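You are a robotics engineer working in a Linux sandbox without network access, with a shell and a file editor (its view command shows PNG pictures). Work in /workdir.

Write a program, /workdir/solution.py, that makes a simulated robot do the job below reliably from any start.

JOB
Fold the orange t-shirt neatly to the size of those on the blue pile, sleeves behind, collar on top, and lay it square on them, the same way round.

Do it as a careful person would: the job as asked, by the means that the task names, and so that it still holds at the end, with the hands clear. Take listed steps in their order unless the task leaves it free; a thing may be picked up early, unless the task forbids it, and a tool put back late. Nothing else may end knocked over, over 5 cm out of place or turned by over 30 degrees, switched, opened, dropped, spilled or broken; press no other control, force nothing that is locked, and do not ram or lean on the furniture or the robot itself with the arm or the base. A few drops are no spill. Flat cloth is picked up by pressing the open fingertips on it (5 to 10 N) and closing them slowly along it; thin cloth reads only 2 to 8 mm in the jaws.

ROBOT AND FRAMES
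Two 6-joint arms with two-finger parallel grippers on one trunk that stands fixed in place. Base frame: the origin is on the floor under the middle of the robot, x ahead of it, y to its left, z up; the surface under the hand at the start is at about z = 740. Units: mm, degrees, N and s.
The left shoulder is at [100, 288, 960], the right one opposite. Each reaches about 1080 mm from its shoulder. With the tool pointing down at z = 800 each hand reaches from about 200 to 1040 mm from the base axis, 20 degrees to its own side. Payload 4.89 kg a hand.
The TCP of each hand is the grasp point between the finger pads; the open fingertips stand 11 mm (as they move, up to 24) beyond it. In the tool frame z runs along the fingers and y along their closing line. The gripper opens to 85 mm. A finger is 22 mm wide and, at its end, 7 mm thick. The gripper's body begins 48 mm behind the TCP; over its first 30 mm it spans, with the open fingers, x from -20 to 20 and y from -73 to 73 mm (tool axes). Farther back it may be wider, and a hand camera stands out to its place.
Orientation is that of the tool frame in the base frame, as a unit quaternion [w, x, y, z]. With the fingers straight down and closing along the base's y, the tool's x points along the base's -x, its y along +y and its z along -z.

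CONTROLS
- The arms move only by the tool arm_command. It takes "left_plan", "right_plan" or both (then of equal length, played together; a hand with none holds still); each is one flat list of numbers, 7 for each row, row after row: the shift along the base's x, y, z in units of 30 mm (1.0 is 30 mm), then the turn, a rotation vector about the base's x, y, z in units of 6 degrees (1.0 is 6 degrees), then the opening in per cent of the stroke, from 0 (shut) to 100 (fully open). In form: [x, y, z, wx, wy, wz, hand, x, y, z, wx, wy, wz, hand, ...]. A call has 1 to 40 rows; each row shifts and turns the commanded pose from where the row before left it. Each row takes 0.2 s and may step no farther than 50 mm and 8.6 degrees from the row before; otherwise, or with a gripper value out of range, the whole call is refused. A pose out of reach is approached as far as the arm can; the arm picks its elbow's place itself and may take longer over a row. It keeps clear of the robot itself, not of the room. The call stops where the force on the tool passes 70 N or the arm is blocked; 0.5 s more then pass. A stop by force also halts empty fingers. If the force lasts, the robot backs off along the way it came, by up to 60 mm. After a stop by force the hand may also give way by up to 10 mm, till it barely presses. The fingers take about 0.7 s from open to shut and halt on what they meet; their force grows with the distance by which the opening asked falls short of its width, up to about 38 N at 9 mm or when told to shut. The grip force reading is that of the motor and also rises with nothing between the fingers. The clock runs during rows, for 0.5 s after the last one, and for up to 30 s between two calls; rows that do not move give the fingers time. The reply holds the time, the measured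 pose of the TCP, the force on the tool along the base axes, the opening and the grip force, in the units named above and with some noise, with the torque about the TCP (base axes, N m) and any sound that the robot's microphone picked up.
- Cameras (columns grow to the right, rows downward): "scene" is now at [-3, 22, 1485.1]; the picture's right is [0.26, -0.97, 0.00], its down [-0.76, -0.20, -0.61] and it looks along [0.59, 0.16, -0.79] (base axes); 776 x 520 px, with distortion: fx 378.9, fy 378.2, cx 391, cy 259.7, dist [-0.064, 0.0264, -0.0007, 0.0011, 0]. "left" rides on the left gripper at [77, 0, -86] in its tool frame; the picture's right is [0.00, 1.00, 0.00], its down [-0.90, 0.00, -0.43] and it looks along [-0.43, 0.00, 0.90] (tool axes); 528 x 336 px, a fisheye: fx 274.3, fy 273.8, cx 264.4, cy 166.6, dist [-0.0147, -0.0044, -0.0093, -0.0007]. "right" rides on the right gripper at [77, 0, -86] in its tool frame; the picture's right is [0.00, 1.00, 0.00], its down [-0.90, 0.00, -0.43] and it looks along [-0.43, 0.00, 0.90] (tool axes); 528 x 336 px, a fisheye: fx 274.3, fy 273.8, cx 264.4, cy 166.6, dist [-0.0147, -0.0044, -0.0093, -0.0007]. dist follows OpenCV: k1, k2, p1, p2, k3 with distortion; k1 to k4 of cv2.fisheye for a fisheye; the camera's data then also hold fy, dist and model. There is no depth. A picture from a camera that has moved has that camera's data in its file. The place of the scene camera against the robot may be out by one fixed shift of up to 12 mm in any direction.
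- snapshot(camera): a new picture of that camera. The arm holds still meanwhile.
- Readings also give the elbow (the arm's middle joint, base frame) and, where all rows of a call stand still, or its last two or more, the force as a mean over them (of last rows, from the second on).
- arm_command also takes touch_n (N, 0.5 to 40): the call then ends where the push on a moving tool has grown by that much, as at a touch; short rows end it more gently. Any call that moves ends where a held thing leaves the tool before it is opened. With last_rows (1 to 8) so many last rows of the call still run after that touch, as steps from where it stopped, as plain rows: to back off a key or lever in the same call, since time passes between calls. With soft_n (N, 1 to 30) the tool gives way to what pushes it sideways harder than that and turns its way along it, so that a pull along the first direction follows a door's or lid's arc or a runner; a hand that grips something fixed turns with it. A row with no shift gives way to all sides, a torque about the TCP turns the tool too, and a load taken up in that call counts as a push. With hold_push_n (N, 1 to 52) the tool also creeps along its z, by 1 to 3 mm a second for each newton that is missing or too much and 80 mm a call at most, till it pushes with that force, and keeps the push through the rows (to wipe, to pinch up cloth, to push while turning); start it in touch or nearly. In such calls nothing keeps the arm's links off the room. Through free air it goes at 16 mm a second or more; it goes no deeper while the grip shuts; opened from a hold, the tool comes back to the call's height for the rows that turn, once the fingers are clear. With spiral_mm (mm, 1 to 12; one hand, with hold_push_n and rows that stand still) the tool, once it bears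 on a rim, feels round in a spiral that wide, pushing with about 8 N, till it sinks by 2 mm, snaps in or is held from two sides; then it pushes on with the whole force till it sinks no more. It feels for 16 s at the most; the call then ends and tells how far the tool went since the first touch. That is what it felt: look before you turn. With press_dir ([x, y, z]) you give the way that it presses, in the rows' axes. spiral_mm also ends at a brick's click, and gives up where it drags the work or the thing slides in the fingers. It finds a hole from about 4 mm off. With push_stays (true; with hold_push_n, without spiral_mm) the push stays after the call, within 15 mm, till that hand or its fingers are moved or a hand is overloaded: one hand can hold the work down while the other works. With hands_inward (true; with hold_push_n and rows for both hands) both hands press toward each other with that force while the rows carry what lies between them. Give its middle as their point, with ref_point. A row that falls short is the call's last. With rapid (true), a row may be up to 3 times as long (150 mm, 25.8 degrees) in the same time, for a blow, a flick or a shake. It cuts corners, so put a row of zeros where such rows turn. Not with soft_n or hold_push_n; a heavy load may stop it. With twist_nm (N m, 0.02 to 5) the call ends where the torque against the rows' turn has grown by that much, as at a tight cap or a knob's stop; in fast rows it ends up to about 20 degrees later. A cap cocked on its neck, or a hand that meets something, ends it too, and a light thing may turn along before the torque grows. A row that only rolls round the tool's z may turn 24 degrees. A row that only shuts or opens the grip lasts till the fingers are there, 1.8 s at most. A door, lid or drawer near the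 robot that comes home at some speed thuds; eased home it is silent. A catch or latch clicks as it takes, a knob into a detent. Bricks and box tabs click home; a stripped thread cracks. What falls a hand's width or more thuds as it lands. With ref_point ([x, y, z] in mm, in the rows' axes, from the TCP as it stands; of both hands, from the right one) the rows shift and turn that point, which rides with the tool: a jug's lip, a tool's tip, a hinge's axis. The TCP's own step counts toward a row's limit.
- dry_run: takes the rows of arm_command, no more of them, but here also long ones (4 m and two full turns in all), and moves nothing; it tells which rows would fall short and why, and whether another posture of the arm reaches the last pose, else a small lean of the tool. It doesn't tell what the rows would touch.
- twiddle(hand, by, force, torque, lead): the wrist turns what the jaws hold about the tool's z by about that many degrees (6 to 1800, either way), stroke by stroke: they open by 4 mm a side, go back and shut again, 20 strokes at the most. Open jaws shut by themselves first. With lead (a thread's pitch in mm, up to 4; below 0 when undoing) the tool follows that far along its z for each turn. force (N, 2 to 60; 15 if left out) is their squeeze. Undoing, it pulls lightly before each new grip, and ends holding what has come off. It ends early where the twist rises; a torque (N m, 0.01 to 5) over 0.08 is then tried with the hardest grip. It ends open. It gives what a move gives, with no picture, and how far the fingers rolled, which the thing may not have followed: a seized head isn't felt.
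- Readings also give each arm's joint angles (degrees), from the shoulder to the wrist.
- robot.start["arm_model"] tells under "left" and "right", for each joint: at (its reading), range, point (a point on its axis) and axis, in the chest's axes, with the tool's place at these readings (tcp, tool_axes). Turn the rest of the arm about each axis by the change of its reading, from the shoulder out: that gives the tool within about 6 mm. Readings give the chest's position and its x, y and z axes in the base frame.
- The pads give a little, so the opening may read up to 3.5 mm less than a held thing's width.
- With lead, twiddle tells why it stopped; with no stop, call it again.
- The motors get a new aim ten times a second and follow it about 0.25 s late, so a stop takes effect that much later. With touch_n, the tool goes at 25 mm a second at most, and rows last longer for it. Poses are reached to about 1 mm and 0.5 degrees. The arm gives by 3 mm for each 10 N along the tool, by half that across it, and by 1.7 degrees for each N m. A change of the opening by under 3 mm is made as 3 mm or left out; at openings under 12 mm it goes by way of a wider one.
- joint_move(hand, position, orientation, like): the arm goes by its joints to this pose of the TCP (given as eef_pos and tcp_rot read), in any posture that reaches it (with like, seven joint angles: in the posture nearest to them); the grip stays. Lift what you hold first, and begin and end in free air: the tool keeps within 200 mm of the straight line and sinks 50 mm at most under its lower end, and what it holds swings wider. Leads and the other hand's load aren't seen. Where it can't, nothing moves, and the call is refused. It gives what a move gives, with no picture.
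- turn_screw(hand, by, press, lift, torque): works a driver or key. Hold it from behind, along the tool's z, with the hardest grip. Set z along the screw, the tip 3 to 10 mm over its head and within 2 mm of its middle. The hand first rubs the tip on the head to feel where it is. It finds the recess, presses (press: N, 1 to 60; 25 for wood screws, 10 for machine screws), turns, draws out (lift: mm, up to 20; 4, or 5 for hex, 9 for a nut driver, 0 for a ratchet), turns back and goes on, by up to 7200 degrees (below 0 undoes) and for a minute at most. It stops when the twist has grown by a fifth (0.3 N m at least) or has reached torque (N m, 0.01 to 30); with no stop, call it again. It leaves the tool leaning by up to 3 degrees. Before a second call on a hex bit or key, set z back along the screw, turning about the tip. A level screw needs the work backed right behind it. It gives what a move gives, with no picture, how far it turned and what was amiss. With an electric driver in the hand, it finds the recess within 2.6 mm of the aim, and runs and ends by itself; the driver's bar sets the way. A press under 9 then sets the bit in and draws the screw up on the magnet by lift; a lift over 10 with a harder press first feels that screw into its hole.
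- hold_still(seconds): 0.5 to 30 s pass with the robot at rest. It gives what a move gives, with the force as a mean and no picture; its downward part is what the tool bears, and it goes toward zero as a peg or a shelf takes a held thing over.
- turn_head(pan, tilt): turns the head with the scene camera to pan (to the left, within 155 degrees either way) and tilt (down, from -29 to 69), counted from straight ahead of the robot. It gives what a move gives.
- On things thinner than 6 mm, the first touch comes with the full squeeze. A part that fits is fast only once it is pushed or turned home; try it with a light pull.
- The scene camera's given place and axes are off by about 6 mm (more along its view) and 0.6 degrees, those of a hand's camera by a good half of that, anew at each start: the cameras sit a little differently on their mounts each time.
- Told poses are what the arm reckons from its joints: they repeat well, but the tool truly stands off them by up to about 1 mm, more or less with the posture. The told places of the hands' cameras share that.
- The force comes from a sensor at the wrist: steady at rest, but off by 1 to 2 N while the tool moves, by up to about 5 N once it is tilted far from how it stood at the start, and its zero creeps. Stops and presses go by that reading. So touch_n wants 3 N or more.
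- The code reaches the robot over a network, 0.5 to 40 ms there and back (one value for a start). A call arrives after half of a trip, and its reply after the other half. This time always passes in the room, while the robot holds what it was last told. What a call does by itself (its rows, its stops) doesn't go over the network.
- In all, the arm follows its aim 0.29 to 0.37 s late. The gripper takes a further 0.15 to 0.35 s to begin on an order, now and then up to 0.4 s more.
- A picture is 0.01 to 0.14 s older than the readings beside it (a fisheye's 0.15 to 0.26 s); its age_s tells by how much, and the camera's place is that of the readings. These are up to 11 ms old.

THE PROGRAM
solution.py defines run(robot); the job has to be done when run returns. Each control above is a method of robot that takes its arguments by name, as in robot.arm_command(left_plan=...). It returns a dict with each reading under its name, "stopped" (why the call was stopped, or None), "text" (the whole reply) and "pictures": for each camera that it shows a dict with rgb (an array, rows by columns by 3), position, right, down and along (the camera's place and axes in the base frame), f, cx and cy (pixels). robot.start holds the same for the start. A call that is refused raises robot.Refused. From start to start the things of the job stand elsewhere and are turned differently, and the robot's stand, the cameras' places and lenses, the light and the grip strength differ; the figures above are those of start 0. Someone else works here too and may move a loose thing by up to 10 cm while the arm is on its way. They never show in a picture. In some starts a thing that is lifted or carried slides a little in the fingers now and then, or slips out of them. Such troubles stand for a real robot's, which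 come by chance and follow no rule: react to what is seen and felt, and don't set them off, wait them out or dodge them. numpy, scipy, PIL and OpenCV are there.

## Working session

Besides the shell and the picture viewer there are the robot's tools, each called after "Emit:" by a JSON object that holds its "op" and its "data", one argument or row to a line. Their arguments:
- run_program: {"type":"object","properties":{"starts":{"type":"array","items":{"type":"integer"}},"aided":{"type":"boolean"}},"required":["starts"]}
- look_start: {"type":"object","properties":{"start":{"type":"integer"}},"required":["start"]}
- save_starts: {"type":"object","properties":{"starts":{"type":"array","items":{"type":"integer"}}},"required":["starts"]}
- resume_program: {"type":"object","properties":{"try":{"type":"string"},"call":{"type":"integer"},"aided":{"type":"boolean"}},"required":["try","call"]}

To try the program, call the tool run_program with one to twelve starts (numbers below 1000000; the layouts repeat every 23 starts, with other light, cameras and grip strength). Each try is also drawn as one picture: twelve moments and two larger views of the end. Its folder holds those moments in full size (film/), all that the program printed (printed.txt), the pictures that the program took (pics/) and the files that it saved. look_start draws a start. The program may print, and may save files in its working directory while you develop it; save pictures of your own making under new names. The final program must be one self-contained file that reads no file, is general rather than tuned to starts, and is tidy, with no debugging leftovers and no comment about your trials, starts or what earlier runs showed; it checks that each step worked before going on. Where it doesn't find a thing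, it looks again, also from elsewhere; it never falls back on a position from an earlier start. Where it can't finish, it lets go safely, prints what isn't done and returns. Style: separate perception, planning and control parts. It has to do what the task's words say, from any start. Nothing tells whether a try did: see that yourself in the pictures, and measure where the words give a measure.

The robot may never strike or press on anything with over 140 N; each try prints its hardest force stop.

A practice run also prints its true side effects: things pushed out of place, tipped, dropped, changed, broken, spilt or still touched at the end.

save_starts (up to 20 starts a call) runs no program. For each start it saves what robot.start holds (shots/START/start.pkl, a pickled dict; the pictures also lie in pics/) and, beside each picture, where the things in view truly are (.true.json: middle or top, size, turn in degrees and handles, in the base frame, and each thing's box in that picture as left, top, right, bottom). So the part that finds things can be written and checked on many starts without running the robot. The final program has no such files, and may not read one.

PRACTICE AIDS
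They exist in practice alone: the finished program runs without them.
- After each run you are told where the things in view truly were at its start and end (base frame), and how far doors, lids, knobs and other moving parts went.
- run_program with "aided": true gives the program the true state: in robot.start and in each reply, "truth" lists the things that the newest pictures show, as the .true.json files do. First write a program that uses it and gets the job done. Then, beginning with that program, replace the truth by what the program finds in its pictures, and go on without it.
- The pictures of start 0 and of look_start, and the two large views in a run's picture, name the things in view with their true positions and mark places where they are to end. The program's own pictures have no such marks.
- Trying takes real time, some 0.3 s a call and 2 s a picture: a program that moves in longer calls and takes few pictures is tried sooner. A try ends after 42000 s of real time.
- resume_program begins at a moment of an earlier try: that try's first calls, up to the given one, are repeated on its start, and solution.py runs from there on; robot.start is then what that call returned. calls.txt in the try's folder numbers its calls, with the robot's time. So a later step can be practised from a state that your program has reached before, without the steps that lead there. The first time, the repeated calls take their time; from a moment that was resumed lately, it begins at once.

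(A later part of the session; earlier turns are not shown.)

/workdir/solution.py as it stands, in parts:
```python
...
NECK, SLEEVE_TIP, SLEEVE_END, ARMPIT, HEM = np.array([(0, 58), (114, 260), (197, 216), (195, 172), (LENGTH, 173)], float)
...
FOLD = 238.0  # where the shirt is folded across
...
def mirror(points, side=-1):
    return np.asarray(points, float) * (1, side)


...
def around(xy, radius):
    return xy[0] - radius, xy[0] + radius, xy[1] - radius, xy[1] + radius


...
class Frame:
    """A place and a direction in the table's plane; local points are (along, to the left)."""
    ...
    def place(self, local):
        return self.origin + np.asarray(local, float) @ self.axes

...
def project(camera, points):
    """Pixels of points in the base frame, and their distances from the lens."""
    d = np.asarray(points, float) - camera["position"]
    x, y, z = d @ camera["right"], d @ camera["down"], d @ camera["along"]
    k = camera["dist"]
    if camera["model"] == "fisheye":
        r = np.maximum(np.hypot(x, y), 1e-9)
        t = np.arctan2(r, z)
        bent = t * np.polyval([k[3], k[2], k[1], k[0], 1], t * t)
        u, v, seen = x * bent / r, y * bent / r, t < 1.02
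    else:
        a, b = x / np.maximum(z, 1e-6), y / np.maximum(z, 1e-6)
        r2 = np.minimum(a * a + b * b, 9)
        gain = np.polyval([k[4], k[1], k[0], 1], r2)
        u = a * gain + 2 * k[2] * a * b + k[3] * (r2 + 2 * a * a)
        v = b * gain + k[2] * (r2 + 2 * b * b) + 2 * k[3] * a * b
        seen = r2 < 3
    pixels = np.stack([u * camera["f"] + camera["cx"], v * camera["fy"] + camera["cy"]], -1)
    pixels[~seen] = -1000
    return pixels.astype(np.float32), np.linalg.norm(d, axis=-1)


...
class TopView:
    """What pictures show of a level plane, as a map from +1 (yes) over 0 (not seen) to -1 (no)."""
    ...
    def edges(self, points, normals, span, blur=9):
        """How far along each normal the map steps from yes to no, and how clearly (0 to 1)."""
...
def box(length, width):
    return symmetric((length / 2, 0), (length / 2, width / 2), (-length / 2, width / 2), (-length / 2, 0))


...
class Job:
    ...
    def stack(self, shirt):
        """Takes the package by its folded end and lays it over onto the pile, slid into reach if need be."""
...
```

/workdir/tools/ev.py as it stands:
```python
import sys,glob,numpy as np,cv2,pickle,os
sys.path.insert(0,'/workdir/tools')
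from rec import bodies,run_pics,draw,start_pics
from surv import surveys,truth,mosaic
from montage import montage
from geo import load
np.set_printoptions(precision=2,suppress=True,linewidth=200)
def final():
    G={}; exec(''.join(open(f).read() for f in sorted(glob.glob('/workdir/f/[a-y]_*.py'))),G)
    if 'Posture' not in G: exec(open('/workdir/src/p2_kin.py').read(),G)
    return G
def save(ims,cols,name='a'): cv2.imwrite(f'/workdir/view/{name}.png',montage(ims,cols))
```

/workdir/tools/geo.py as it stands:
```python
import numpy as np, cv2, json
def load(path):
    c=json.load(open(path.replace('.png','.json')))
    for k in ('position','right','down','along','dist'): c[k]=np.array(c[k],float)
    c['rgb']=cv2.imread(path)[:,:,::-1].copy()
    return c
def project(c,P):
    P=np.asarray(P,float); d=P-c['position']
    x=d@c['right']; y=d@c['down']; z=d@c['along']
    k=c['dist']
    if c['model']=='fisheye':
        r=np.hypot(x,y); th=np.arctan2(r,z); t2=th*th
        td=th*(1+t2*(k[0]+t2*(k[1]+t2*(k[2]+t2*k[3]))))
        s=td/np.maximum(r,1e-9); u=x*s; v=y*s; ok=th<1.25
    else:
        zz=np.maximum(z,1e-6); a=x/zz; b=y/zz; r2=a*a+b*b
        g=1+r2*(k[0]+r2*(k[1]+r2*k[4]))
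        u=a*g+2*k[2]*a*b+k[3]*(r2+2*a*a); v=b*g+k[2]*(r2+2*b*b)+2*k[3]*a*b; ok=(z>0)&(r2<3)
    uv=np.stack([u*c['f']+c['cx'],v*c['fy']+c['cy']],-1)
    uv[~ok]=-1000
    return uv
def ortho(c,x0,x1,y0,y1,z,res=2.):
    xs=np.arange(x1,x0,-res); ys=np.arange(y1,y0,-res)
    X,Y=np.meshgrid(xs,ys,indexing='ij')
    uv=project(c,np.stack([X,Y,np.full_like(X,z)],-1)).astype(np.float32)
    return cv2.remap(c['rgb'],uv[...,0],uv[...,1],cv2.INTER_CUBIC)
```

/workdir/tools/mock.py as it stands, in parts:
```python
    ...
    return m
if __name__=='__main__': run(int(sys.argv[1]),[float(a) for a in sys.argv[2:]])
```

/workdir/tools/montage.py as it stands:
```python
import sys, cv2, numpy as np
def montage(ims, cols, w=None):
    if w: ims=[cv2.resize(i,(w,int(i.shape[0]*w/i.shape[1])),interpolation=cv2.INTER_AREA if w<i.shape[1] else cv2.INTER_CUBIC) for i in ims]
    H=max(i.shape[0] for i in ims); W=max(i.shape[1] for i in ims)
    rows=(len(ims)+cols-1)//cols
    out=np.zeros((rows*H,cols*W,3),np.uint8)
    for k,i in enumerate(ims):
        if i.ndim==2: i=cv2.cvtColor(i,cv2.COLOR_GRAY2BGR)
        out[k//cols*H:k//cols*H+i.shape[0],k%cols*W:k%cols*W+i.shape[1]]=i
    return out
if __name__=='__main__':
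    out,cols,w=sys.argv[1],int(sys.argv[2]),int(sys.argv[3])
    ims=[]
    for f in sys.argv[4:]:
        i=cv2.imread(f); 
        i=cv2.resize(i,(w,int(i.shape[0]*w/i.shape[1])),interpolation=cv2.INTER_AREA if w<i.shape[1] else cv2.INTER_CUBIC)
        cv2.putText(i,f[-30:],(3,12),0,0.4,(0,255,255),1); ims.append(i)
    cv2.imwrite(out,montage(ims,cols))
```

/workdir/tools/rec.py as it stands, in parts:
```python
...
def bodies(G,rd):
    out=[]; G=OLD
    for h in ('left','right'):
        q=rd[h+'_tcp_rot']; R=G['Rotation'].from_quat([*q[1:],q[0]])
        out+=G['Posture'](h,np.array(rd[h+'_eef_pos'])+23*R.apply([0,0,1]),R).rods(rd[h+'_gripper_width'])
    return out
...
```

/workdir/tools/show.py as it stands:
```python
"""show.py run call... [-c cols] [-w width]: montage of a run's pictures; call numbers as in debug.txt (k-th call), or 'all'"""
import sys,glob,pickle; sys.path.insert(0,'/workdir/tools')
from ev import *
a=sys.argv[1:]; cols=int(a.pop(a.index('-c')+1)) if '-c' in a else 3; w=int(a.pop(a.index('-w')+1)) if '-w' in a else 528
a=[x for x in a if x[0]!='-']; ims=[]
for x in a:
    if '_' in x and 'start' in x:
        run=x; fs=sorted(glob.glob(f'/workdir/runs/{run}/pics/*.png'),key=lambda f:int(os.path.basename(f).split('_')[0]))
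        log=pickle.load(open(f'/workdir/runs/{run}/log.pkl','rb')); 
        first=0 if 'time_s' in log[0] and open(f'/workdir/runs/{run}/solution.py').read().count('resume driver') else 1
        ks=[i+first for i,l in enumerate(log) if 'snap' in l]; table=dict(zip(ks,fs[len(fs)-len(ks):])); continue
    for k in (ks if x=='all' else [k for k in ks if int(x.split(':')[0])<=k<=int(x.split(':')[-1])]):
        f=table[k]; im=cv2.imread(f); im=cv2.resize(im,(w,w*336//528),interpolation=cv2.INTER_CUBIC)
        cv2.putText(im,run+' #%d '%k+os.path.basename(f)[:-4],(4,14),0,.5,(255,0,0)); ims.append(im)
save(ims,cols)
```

View /workdir/view/a.png

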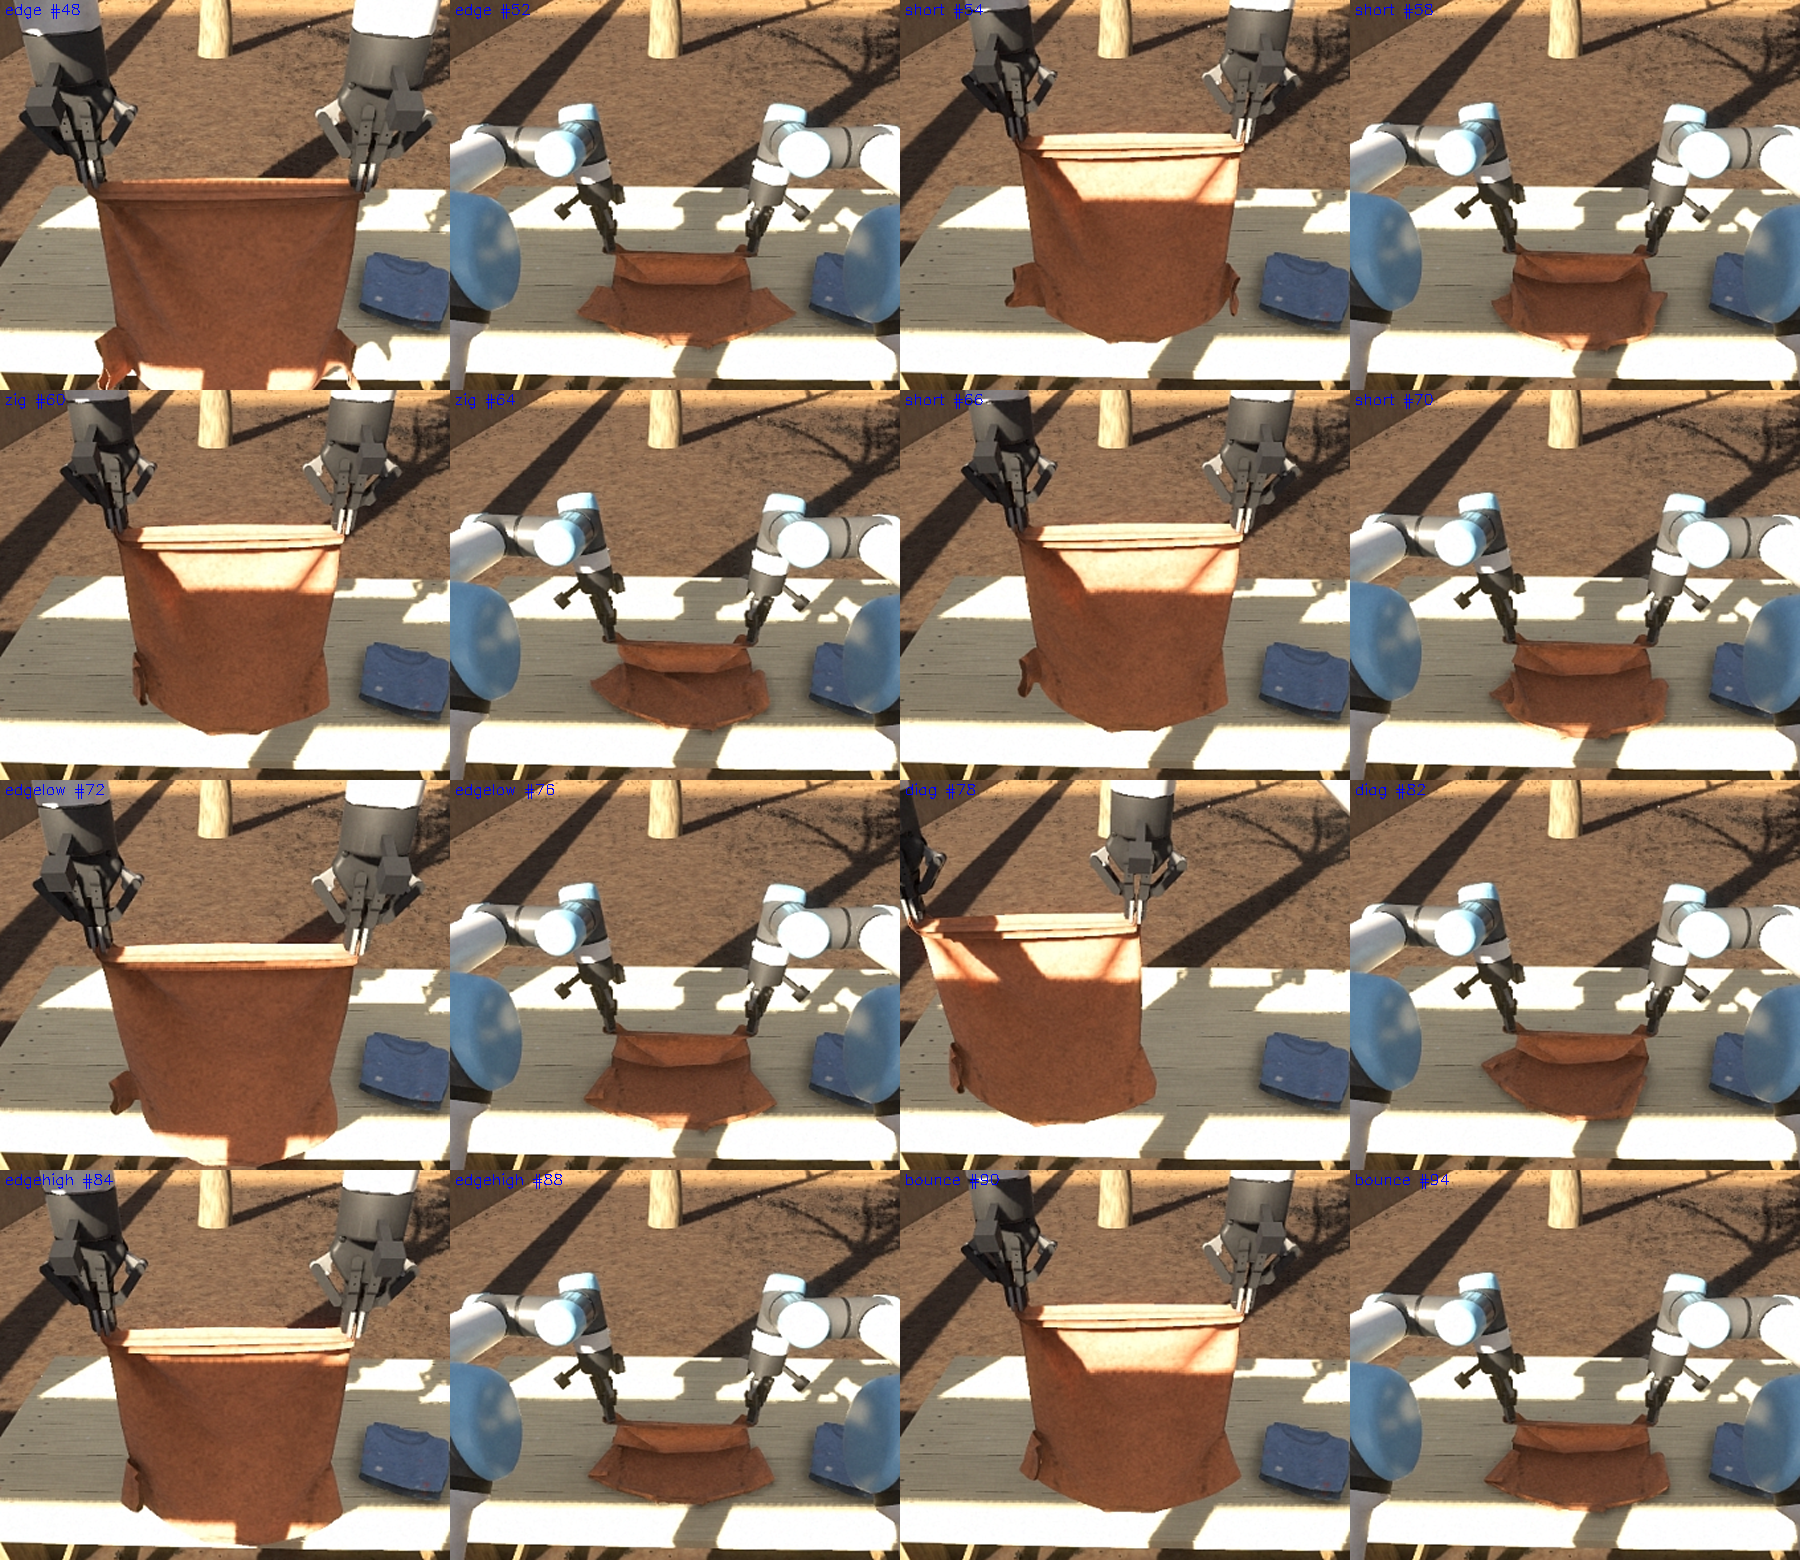

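```bash
cd /workdir && python3 tools/show.py 024_start50 134:190 -c 4 -w 470; sed -n '/^#137/,$p' runs/024_start50/debug.txt | cut -c1-210
```

```text
#137 fold_in_half t201.7 W4091  | [679,173,754] y-1 l0 F[0.1,-0.8,0.5] w2.4 | [678,-142,755] y0 l0 F[0.3,0.9,0.0] w2.8
#138 fold_in_half/release t203.7 W4133  | [673,184,863] y-0 l0 F[-0.2,-0.1,-0.1] w24.4 | [672,-153,864] y-0 l0 F[-0.4,0.0,-0.6] w24.0
      seam_depth -0.00391
>>> front False match 0.7528607249259949
#139 take_cuffs/look t205.8 W4138  | [777,162,1072] y-0 l8 F[-0.3,0.4,-0.4] w85.2 | [767,-138,1074] y0 l7 F[0.0,-0.1,-0.6] w85.2
      truth [[661,184,751],[669,-150,750],[765,-186,741],[727,190,749]] neck [653.0, 11.0, 742.0] top 765.0
      find_halved (F(654,19,-0.7),0.765)
      find_cuff ([801.1,210.6],[0.4,0.9])
      find_cuff ([810.9,-219.5],[0.4,-0.9])
#142 take_cuffs/pinch t208.1 W4148  | [797,203,823] y-24 l0 F[-0.1,0.3,-0.2] w31.2 | [807,-212,822] y22 l0 F[-0.3,-0.1,-0.4] w31.2
      aim [797.7,202.8] [-0.8,-1.8]
      aim [807.7,-211.7] [0.0,0.0]
#145 take_cuffs/pinch t209.8 W4174  | [798,201,746] y-24 l0 F[-0.8,1.3,6.1] w31.6 | [808,-212,744] y22 l0 F[-0.5,-0.5,4.0] w31.6
#146 take_cuffs/pinch t211.0 W4226  | [798,200,746] y-24 l0 F[0.2,-2.3,8.1] w3.6 | [809,-211,745] y22 l0 F[-0.9,2.0,7.4] w3.6
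#147 take_cuffs t211.8 W4258  | [797,201,750] y-24 l0 F[0.1,-0.4,0.2] w3.6 | [808,-212,749] y22 l0 F[-0.1,0.4,-0.3] w3.2
#148 take_cuffs/tauten t212.6 W4288  | [798,216,750] y-24 l0 F[-0.1,-1.0,0.1] w3.6 | [808,-212,749] y22 l0 F[-0.4,0.5,-0.5] w3.2
#149 take_cuffs/tauten t213.4 W4317  | [798,231,750] y-24 l0 F[0.2,-2.3,0.3] w3.6 | [808,-212,749] y22 l0 F[-0.2,1.9,-0.4] w3.6
#150 fold_sides t215.2 W4389  | [789,5,757] y22 l0 F[0.1,0.4,1.0] w3.6 | [808,-212,749] y22 l0 F[-0.3,-0.2,-0.5] w3.2
#151 fold_sides/release t217.6 W4464  | [808,-42,865] y22 l0 F[-0.4,0.1,-0.7] w23.6 | [808,-212,749] y22 l0 F[-0.1,-0.2,-0.7] w3.2
#152 fold_sides t219.2 W4506  | [804,447,1040] y-0 l11 F[-0.4,0.2,0.1] w85.2 | [808,-212,749] y22 l0 F[-0.2,-0.4,-0.3] w3.2
#153 fold_sides t221.8 W4572  | [803,447,1039] y0 l11 F[0.0,0.4,0.2] w85.2 | [805,44,766] y-24 l24 F[-0.3,-0.5,0.8] w3.2
#154 fold_sides/release t224.2 W4624  | [804,447,1039] y0 l11 F[0.0,0.4,-0.6] w85.2 | [826,92,874] y-24 l28 F[-0.2,-0.1,-0.3] w24.4
#155 measure_pile/look t226.2 W4630  | [804,446,1039] y-0 l11 F[-0.1,0.6,-0.3] w85.2 | [840,-418,1045] y-0 l5 F[0.3,-0.1,-0.3] w85.2
      truth [[681,66,759],[670,-39,755],[770,48,775],[733,19,750]] neck [669.0, 17.0, 743.0] top 793.0
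      measure_pile F(847,-418,156.9)
      stacking_place F(713,-274,156.9)
#157 stack/slide_pile t229.1 W4639  | [519,451,1060] y0 l0 F[-0.2,0.3,-0.1] w85.2 | [995,-479,898] y-23 l14 F[-0.1,0.1,-0.1] w85.2
#158 stack/slide_pile t231.1 W4643  | [519,451,1060] y0 l0 F[0.0,0.1,-0.5] w85.2 | [996,-482,736] y-23 l14 F[-0.1,-0.2,0.1] w85.2
#159 stack/slide_pile t235.1 W4663  | [520,450,1060] y0 l0 F[-0.2,0.1,-0.4] w85.2 | [802,-399,737] y-23 l21 F[1.0,-0.6,0.4] w85.2
#160 stack/slide_pile t236.5 W4669  | [520,450,1060] y-0 l0 F[0.2,0.1,-0.4] w85.2 | [839,-415,898] y-23 l18 F[-0.4,-0.5,-1.0] w85.2
#161 stack/slide_pile t238.5 W4674  | [520,450,1061] y0 l0 F[0.0,0.3,-0.2] w85.2 | [624,-482,896] y67 l21 F[0.7,-0.7,-0.3] w85.2
#162 stack/slide_pile t240.5 W4679  | [520,450,1061] y-0 l0 F[-0.3,0.2,0.0] w85.2 | [624,-481,738] y67 l21 F[0.4,-0.8,0.6] w85.2
#163 stack/slide_pile t242.6 W4689  | [520,450,1061] y0 l0 F[-0.2,0.4,-0.2] w85.2 | [669,-381,738] y67 l21 F[-0.5,-2.9,3.0] w85.2
#164 stack/slide_pile t244.0 W4694  | [520,450,1061] y-0 l0 F[-0.2,0.0,-0.3] w85.2 | [652,-419,896] y67 l21 F[0.2,-1.2,0.3] w85.2
#165 measure_pile/look t245.8 W4699  | [520,450,1060] y0 l0 F[0.1,0.3,-0.5] w85.2 | [749,-272,1037] y0 l13 F[-0.2,0.1,-0.3] w85.2
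      measure_pile F(705,-272,160.2)
#167 stack t247.8 W4705  | [762,50,1048] y-0 l6 F[-0.3,0.4,-0.5] w85.2 | [740,-273,1036] y0 l13 F[-0.4,0.0,0.0] w85.2
      extent (F(785,20,-0.7),[241.1,190.0])
#170 stack/pinch t250.0 W4712  | [899,92,827] y-91 l10 F[-0.3,0.5,-0.2] w35.2 | [898,-55,826] y89 l9 F[-0.4,-0.3,-0.1] w35.6
      aim [899.9,91.5] [-8.2,-19.9]
      aim [898.1,-54.5] [-17.9,12.2]
#173 stack/pinch t251.7 W4736  | [893,72,749] y-91 l10 F[-0.3,0.6,4.9] w35.2 | [881,-42,751] y89 l9 F[-1.0,-0.5,10.9] w36.4
#174 stack/pinch t253.1 W4774  | [893,71,750] y-91 l10 F[-2.0,0.6,9.0] w4.0 | [880,-42,749] y89 l9 F[-2.4,-0.6,8.1] w2.0
#175 stack/pinch t255.6 W4852  | [893,71,750] y-91 l10 F[-1.5,0.7,8.8] w4.0 | [880,-43,806] y89 l9 F[-0.2,-0.1,-0.2] w30.0
#176 stack/pinch t257.2 W4895  | [893,71,750] y-91 l10 F[-1.9,1.2,9.6] w4.0 | [876,-42,825] y89 l7 F[0.2,0.0,-0.6] w42.8
      truth [[691,73,759],[676,-32,755],[783,43,776],[742,24,750]] neck [677.0, 25.0, 742.0] top 789.0
      aim [876.3,-42.2] [-4.1,-7.0]
#178 stack/pinch t258.9 W4939  | [893,71,750] y-91 l10 F[-2.1,0.4,9.3] w4.0 | [873,-49,749] y89 l7 F[-0.4,0.0,7.6] w43.6
#179 stack/pinch t261.1 W4994  | [893,71,750] y-91 l10 F[-1.2,0.5,9.3] w4.0 | [873,-49,751] y89 l7 F[-1.5,-0.8,11.6] w4.0
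#180 stack t264.6 W5066  | [871,-258,1044] y-110 l59 F[1.0,-1.4,0.4] w3.6 | [824,-390,1041] y70 l0 F[-0.1,0.5,-0.5] w4.0
      truth [[849,-286,822],[820,-345,844],[816,-332,929],[829,-279,872]] neck [847.0, -342.0, 831.0] top 1065.0
      truth [[856,-290,821],[824,-346,844],[818,-333,929],[834,-281,871]] neck [852.0, -344.0, 831.0] top 1065.0
#183 stack t268.2 W5157  | [626,-168,795] y-110 l36 F[0.8,-1.4,0.8] w3.6 | [578,-300,796] y70 l36 F[1.3,-0.3,2.2] w4.0
#184 stack/release t270.4 W5206  | [587,-154,904] y-110 l36 F[0.9,-0.6,-0.4] w23.6 | [539,-286,906] y70 l36 F[-0.1,-0.5,-0.1] w24.0
#185 inspect2/inspect t274.0 W5215  | [520,450,1060] y-0 l0 F[-0.2,0.1,-0.4] w23.6 | [740,-272,1076] y-0 l13 F[-0.4,-0.1,-0.7] w85.2
      truth [[809,-278,783],[762,-307,789],[669,-285,794],[734,-262,795]] neck [786.0, -314.0, 796.0] top 826.0
      extent (F(698,-254,160.2),[212.7,202.7])
>>> The shirt measures 213 by 203 mm and lies within 28 mm of the pile's edges.
#187 inspect2/sideview t277.3 W5221  | [704,-57,840] y-90 l38 F[-0.3,1.5,0.0] w84.8 | [521,-449,1060] y-0 l0 F[-0.2,0.1,-0.1] w85.2
#189 inspect2/sideview t279.8 W5227  | [521,450,1059] y0 l1 F[-0.2,0.1,0.3] w84.8 | [521,-449,1060] y-0 l0 F[-0.2,0.1,-0.6] w85.2
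>>> Setback: the shirt does not lie square on the pile.
>>> cut
```

View /workdir/view/a.png

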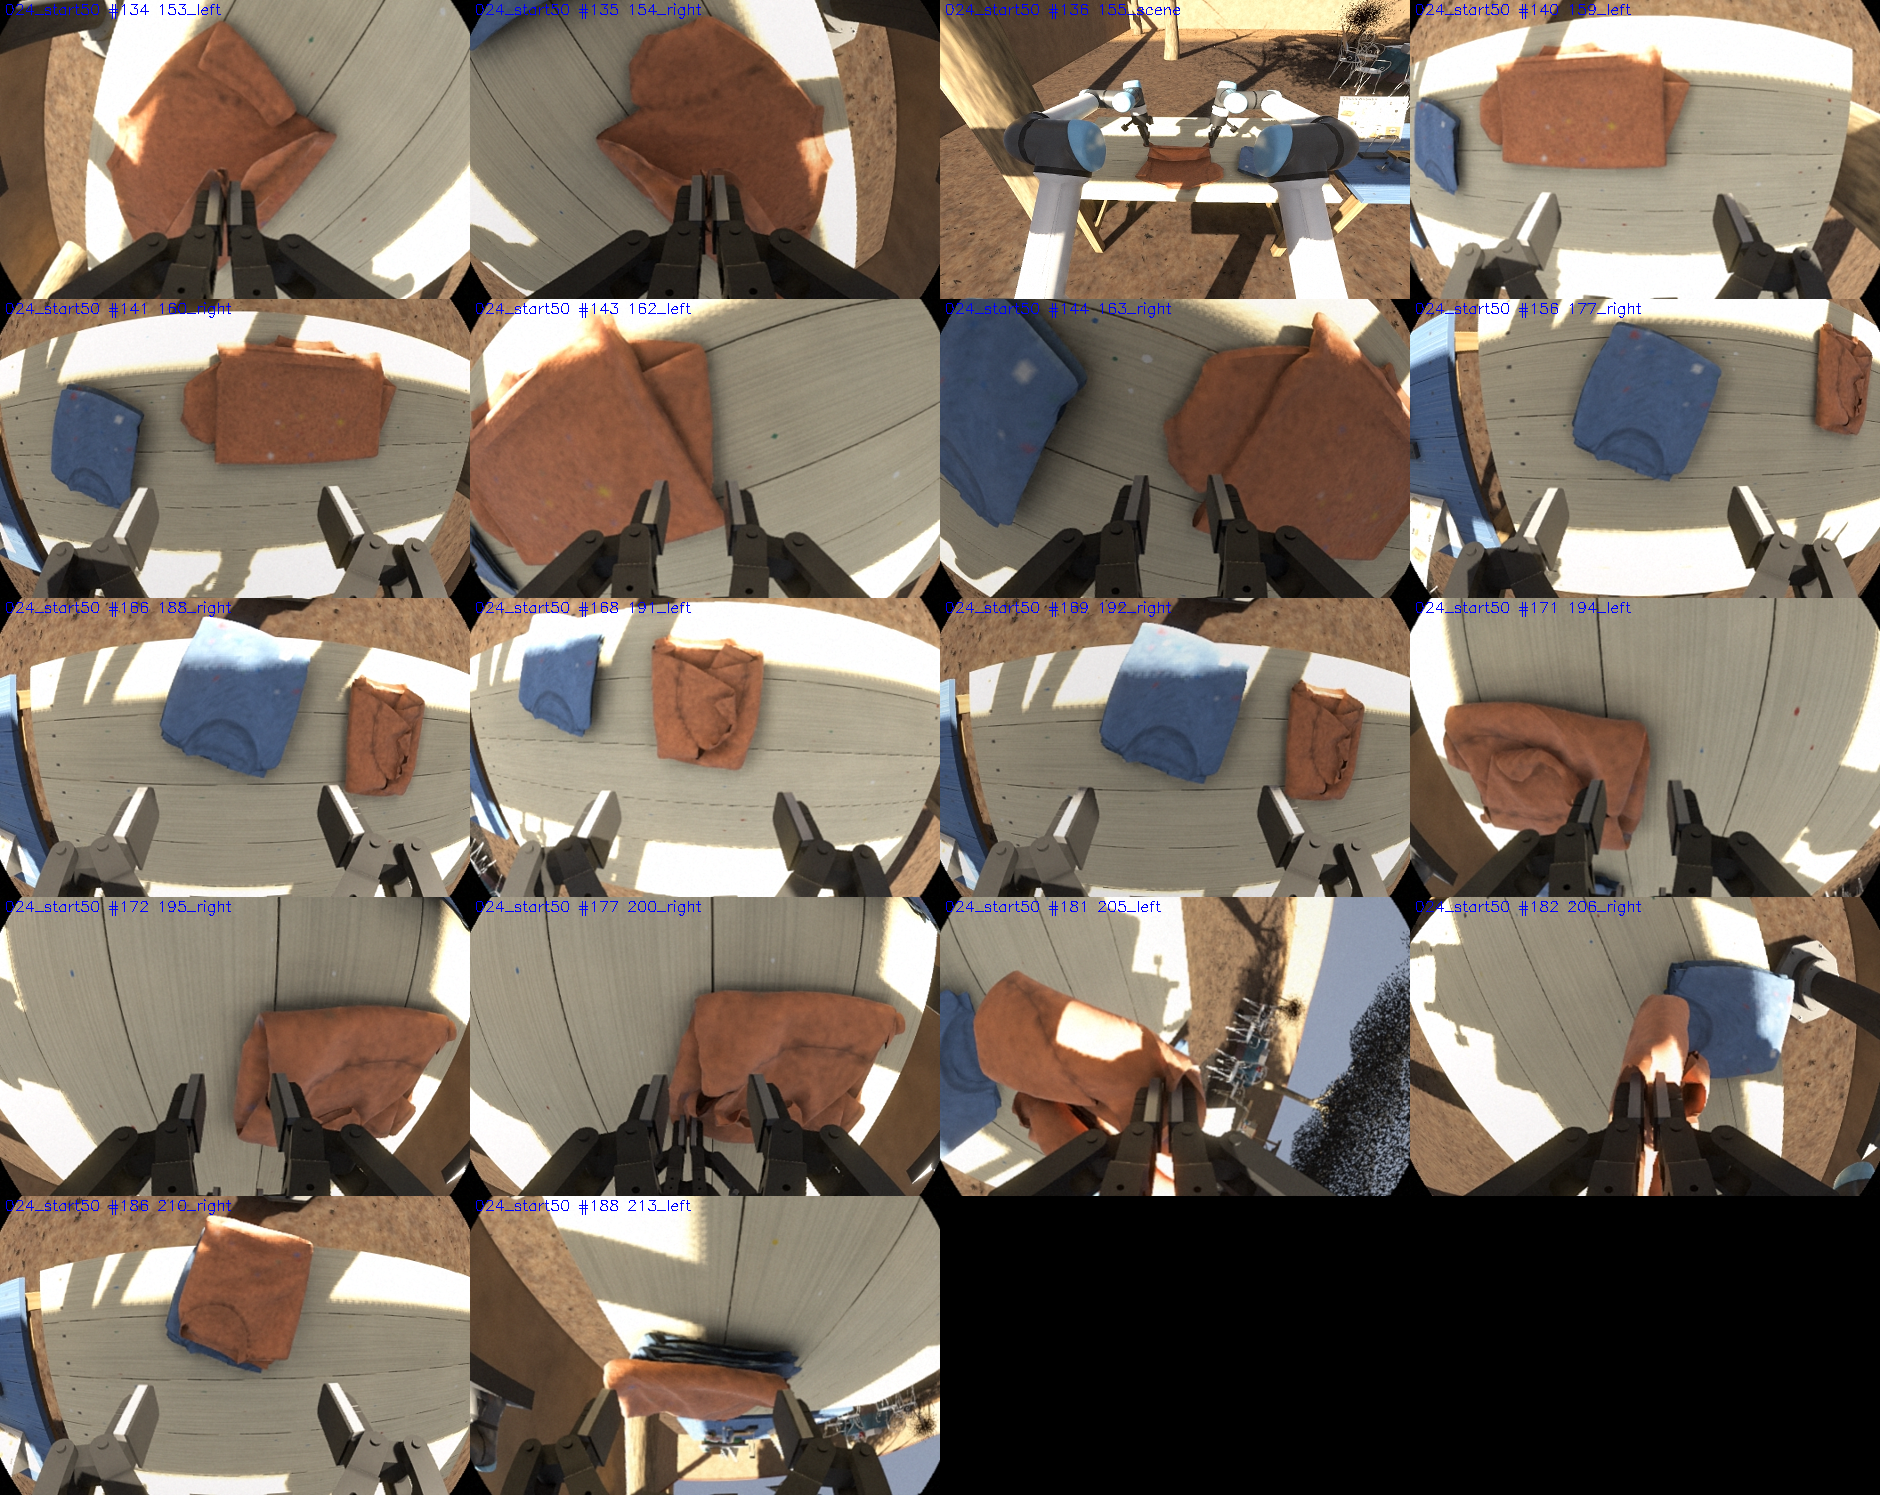

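```bash
cd /workdir && for r in runs/0{18,19,20,21,22,23,24}_*; do echo "== $r"; grep -n 'find_halved\|find_cuff\|extent\|>>>' $r/debug.txt 2>/dev/null | grep -v width | cut -c1-120 | head -14; done; cat tools/rec.py | head -60
```

```text
== runs/018_start13
8:>>> hang [9.0,16.3] ['[-23.0,-159.7]135.0', '[2.0,205.3]170.0'] 0.23
11:>>> base [26.0,17.3] ['[152.0,-216.7]3.0', '[189.0,195.3]1.0'] 0.6
16:>>> hang [-101.0,16.3] ['[-138.0,-163.7]136.0', '[-109.0,212.3]169.0'] 0.24
19:>>> drag [43.0,24.3] ['[125.0,-239.7]1.0', '[137.0,249.3]7.0'] 0.64
24:>>> fast [37.0,22.3] ['[143.0,-150.7]1.0', '[149.0,272.3]7.0'] 0.64
30:>>> lowdrag [22.0,24.3] ['[139.0,-179.7]1.0', '[178.0,210.3]1.0'] 0.65
34:>>> steep [22.0,24.3] ['[127.0,-151.7]1.0', '[175.0,172.3]1.0'] 0.63
== runs/019_start8
11:      find_halved (F(722,-95,178.3),0.495)
12:      find_cuff ([604.8,162.3],[-0.5,0.9])
13:      find_cuff ([554.8,-329.7],[-0.5,-0.8])
26:      find_halved (F(720,-102,177.2),0.483)
27:      find_cuff None
28:      find_cuff ([547.6,-345.1],[-0.6,-0.8])
29:>>> Setback the halved shirt does not lie flat
== runs/020_start8
11:      find_halved (F(723,-96,178.3),0.5)
12:      find_cuff ([569.1,132.8],[-0.5,0.9])
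13:      find_cuff ([555.6,-328.2],[-0.5,-0.8])
35:      extent (F(587,-101,178.3),[243.1,197.2])
48:      extent (F(698,299,0.5),[244.2,210.4])
49:>>> The shirt measures 244 by 210 mm and lies within 14 mm of the pile's edges.
== runs/021_start27
58:>>> Setback: the shirt's collar does not lie flat.
111:>>> Setback: the shirt's collar does not lie flat.
139:>>> Setback: the shirt did not open out.
143:>>> Not done: the shirt does not lie folded on the pile.
== runs/021_start30
23:>>> Setback: the cloth slipped out of the left hand.
34:>>> Setback: the cloth slipped out of the right hand.
65:>>> Setback: the shirt did not open out.
69:>>> Not done: the shirt does not lie folded on the pile.
== runs/022_start26
12:>>> Setback: the cloth's tip is not where it was.
19:>>> Setback: the cloth's tip is not where it was.
21:>>> Not done: the shirt does not lie folded on the pile.
== runs/022_start34
61:      find_halved (F(594,-16,3.0),0.654)
62:      find_cuff ([741.9,211.8],[0.5,0.9])
63:      find_cuff ([765.9,-244.4],[0.6,-0.8])
87:      extent (F(717,-2,3.0),[243.4,221.4])
100:      extent (F(664,-380,181.3),[234.2,222.9])
101:>>> The shirt measures 234 by 223 mm and lies within 10 mm of the pile's edges.
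== runs/023_start26
30:>>> Setback: the shirt did not open out.
74:      find_halved (F(436,330,-8.1),0.702)
75:      find_cuff ([627.2,535.6],[0.5,0.8])
76:      find_cuff None
77:>>> Setback: the halved shirt does not lie flat.
132:      find_halved (F(447,356,-11.8),0.675)
133:      find_cuff ([646.5,527.3],[0.7,0.7])
134:      find_cuff ([539.7,137.6],[0.0,-1.0])
153:      extent (F(568,330,-11.8),[239.9,201.5])
155:>>> Setback: the cloth's edge is not where it was.
157:>>> cut
== runs/023_start30
58:      find_halved (F(696,-75,177.1),0.781)
59:      find_cuff ([549.3,183.1],[-0.5,0.9])
60:      find_cuff ([524.6,-297.3],[-0.5,-0.9])
82:      extent (F(561,-92,177.1),[237.4,223.4])
95:      extent (F(727,285,363.2),[233.2,213.5])
96:>>> The shirt measures 233 by 214 mm and lies within 9 mm of the pile's edges.
== runs/024_start47
39:>>> Setback: the cloth's tip is not where it was.
64:>>> Setback: the cloth's tip is not where it was.
71:>>> Setback: the cloth's tip is not where it was.
97:>>> Setback: the cloth's tip is not where it was.
99:>>> cut
== runs/024_start50
51:>>> span 315.0 1 0.7990880174747819 edge -30.0
134:>>> front False match 0.7528607249259949
137:      find_halved (F(654,19,-0.7),0.765)
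138:      find_cuff ([801.1,210.6],[0.4,0.9])
139:      find_cuff ([810.9,-219.5],[0.4,-0.9])
168:      extent (F(785,20,-0.7),[241.1,190.0])
187:      extent (F(698,-254,160.2),[212.7,202.7])
188:>>> The shirt measures 213 by 203 mm and lies within 28 mm of the pile's edges.
191:>>> Setback: the shirt does not lie square on the pile.
192:>>> cut
"""pictures of a run with the robot's bodies attached"""
import sys,glob,pickle,os,json,numpy as np,cv2
sys.path.insert(0,'/workdir/tools')
from geo import load
def lib(*names):
    G={}; exec(''.join(open(f'/workdir/src/{n}.py').read() for n in names),G); return G
OLD=lib('p0_head','p1_see','p2_kin')
def bodies(G,rd):
    out=[]; G=OLD
    for h in ('left','right'):
        q=rd[h+'_tcp_rot']; R=G['Rotation'].from_quat([*q[1:],q[0]])
        out+=G['Posture'](h,np.array(rd[h+'_eef_pos'])+23*R.apply([0,0,1]),R).rods(rd[h+'_gripper_width'])
    return out
def run_pics(G,run):
    log=pickle.load(open(f'/workdir/runs/{run}/log.pkl','rb')); files=sorted(f for f in glob.glob(f'/workdir/runs/{run}/pics/*.png') if '/000_' not in f)
    out={}; i=0; rd=None
    for e in log:
        if 'snap' in e:
            c=load(files[i]); c['bodies']=bodies(G,rd); c['truth']=e['truth']; c['rd']=rd; out[os.path.basename(files[i])[:-4]]=c; i+=1
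        else: rd=e
    return out
def start_pics(G,n):
    s=pickle.load(open(f'/workdir/shots/{n}/start.pkl','rb')); b=bodies(G,s)
    for c in s['pictures'].values(): c['bodies']=b
    return s
def draw(v,shapes=(),pts=(),label='',layer=None):
    m=v.map
    im=np.dstack([128-100*np.abs(m)+200*np.clip(-m,0,1)*.3,128-100*np.abs(m)+100*np.clip(m,0,1),128-100*np.abs(m)+220*np.clip(m,0,1)]).astype(np.uint8)
    if layer is not None: im=v.layers[layer][0][:,:,::-1].clip(0,255).astype(np.uint8).copy()
    for p in shapes:
        for q in p: cv2.circle(im,tuple(((q-v.corner)/v.cell).round().astype(int)[::-1].tolist()),1,(0,255,0),-1)
    for q in pts: cv2.circle(im,tuple(((np.array(q[:2])-v.corner)/v.cell).round().astype(int)[::-1].tolist()),3,(255,255,255),-1)
    im=im[::-1,::-1].copy(); cv2.putText(im,label,(4,12),0,.42,(0,255,255)); return im
```

```bash
cd /workdir && cat > /tmp/s1.py <<'EOF'
import sys,re; sys.path.insert(0,'/workdir/tools')
from ev import *
G=final(); globals().update({k:v for k,v in G.items() if k[0]!='_'})
def calls(run):
    log=pickle.load(open(f'/workdir/runs/{run}/log.pkl','rb')); first=0 if 'time_s' in log[0] and open(f'/workdir/runs/{run}/solution.py').read().count('resume driver') else 1
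    fs=sorted(glob.glob(f'/workdir/runs/{run}/pics/*.png'),key=lambda f:int(os.path.basename(f).split('_')[0]))
    ks=[i+first for i,l in enumerate(log) if 'snap' in l]; fs=fs[len(fs)-len(ks):]; out={}
    for k,f in zip(ks,fs):
        c=load(f); rd=next(l for l in log[k-first::-1] if 'snap' not in l); c['bodies']=bodies(G,rd); c['rd']=rd; out[k]=c
    return out
def found(run,name):
    last=0
    for l in open(f'/workdir/runs/{run}/debug.txt'):
        if l[0]=='#': last=int(l.split()[0][1:])
        m=re.match(r'\s+'+name+r' \(?F\(([-\d.]+),([-\d.]+),([-\d.]+)\)',l)
        if m: yield last,Frame(tuple(map(float,m.groups()[:2])),float(m.group(3)))
def local_image(pics,f,box=(-60,320,-320,320),h=2):
    a,b=np.meshgrid(np.arange(box[0],box[1],1.),np.arange(box[2],box[3],1.),indexing='ij'); xy=f.place(np.stack([a,b],-1)); P=np.dstack([xy,np.full_like(a,740+h)])
    ims=[cv2.remap(np.ascontiguousarray(c['rgb'][...,::-1]),project(c,P)[0],None,cv2.INTER_CUBIC) for c in pics]
    if len(ims)==1: return ims[0]
    near=np.linalg.norm(P-pics[0]['position'],axis=-1)<np.linalg.norm(P-pics[1]['position'],axis=-1)
    return np.where(near[...,None],ims[0],ims[1])
if __name__=='__main__':
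  ims=[]
  for run in sys.argv[1:]:
    C=calls(run)
    for k,f in found(run,'find_halved'):
        pics=[C[k+1],C[k+2]]; im=local_image(pics,f).copy()
        line=np.array([NECK,SLEEVE_TIP,SLEEVE_END,ARMPIT,(FOLD,173)]); line=np.vstack([line,mirror(line[::-1])])
        cv2.polylines(im,[(line[:,::-1]+(320,60)).astype(np.int32)],True,(0,255,0),1)
        v=TopView(pics,around(f.place((130,0)),400)); t=''
        for s in (-1,1):
            al=np.array([60,80,100,120,140,160,180]); o,c=v.edges(f.place(np.column_stack([al,np.full(7,220*s)])),np.tile(s*f.axes[1],(7,1)),60,10); t+=str((220+o).astype(int))
        print(run,k,t)
        cv2.putText(im,run+' #%d'%k,(4,14),0,.5,(255,0,0)); ims.append(im)
  save(ims,3)
EOF
python3 /tmp/s1.py 019_start8 020_start8 022_start34 023_start26 023_start30 024_start50
```

```text
019_start8 7 [201 237 266 260 240 226 214][176 212 233 259 254 240 225]
019_start8 20 [199 236 273 277 256 236 221][165 203 242 266 269 251 234]
020_start8 7 [200 238 266 259 239 225 211][176 215 232 256 252 238 224]
022_start34 52 [205 242 262 261 278 231 219][194 219 223 234 241 220 193]
023_start26 63 [175 176 171 168 171 173 175][193 219 236 253 240 230 217]
023_start26 115 [200 199 207 193 195 185 184][160 165 211 231 220 209 201]
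023_start30 51 [177 205 231 271 265 251 237][184 194 220 234 231 230 222]
024_start50 139 [197 226 234 235 238 238 227][191 215 208 202 196 187 179]
```

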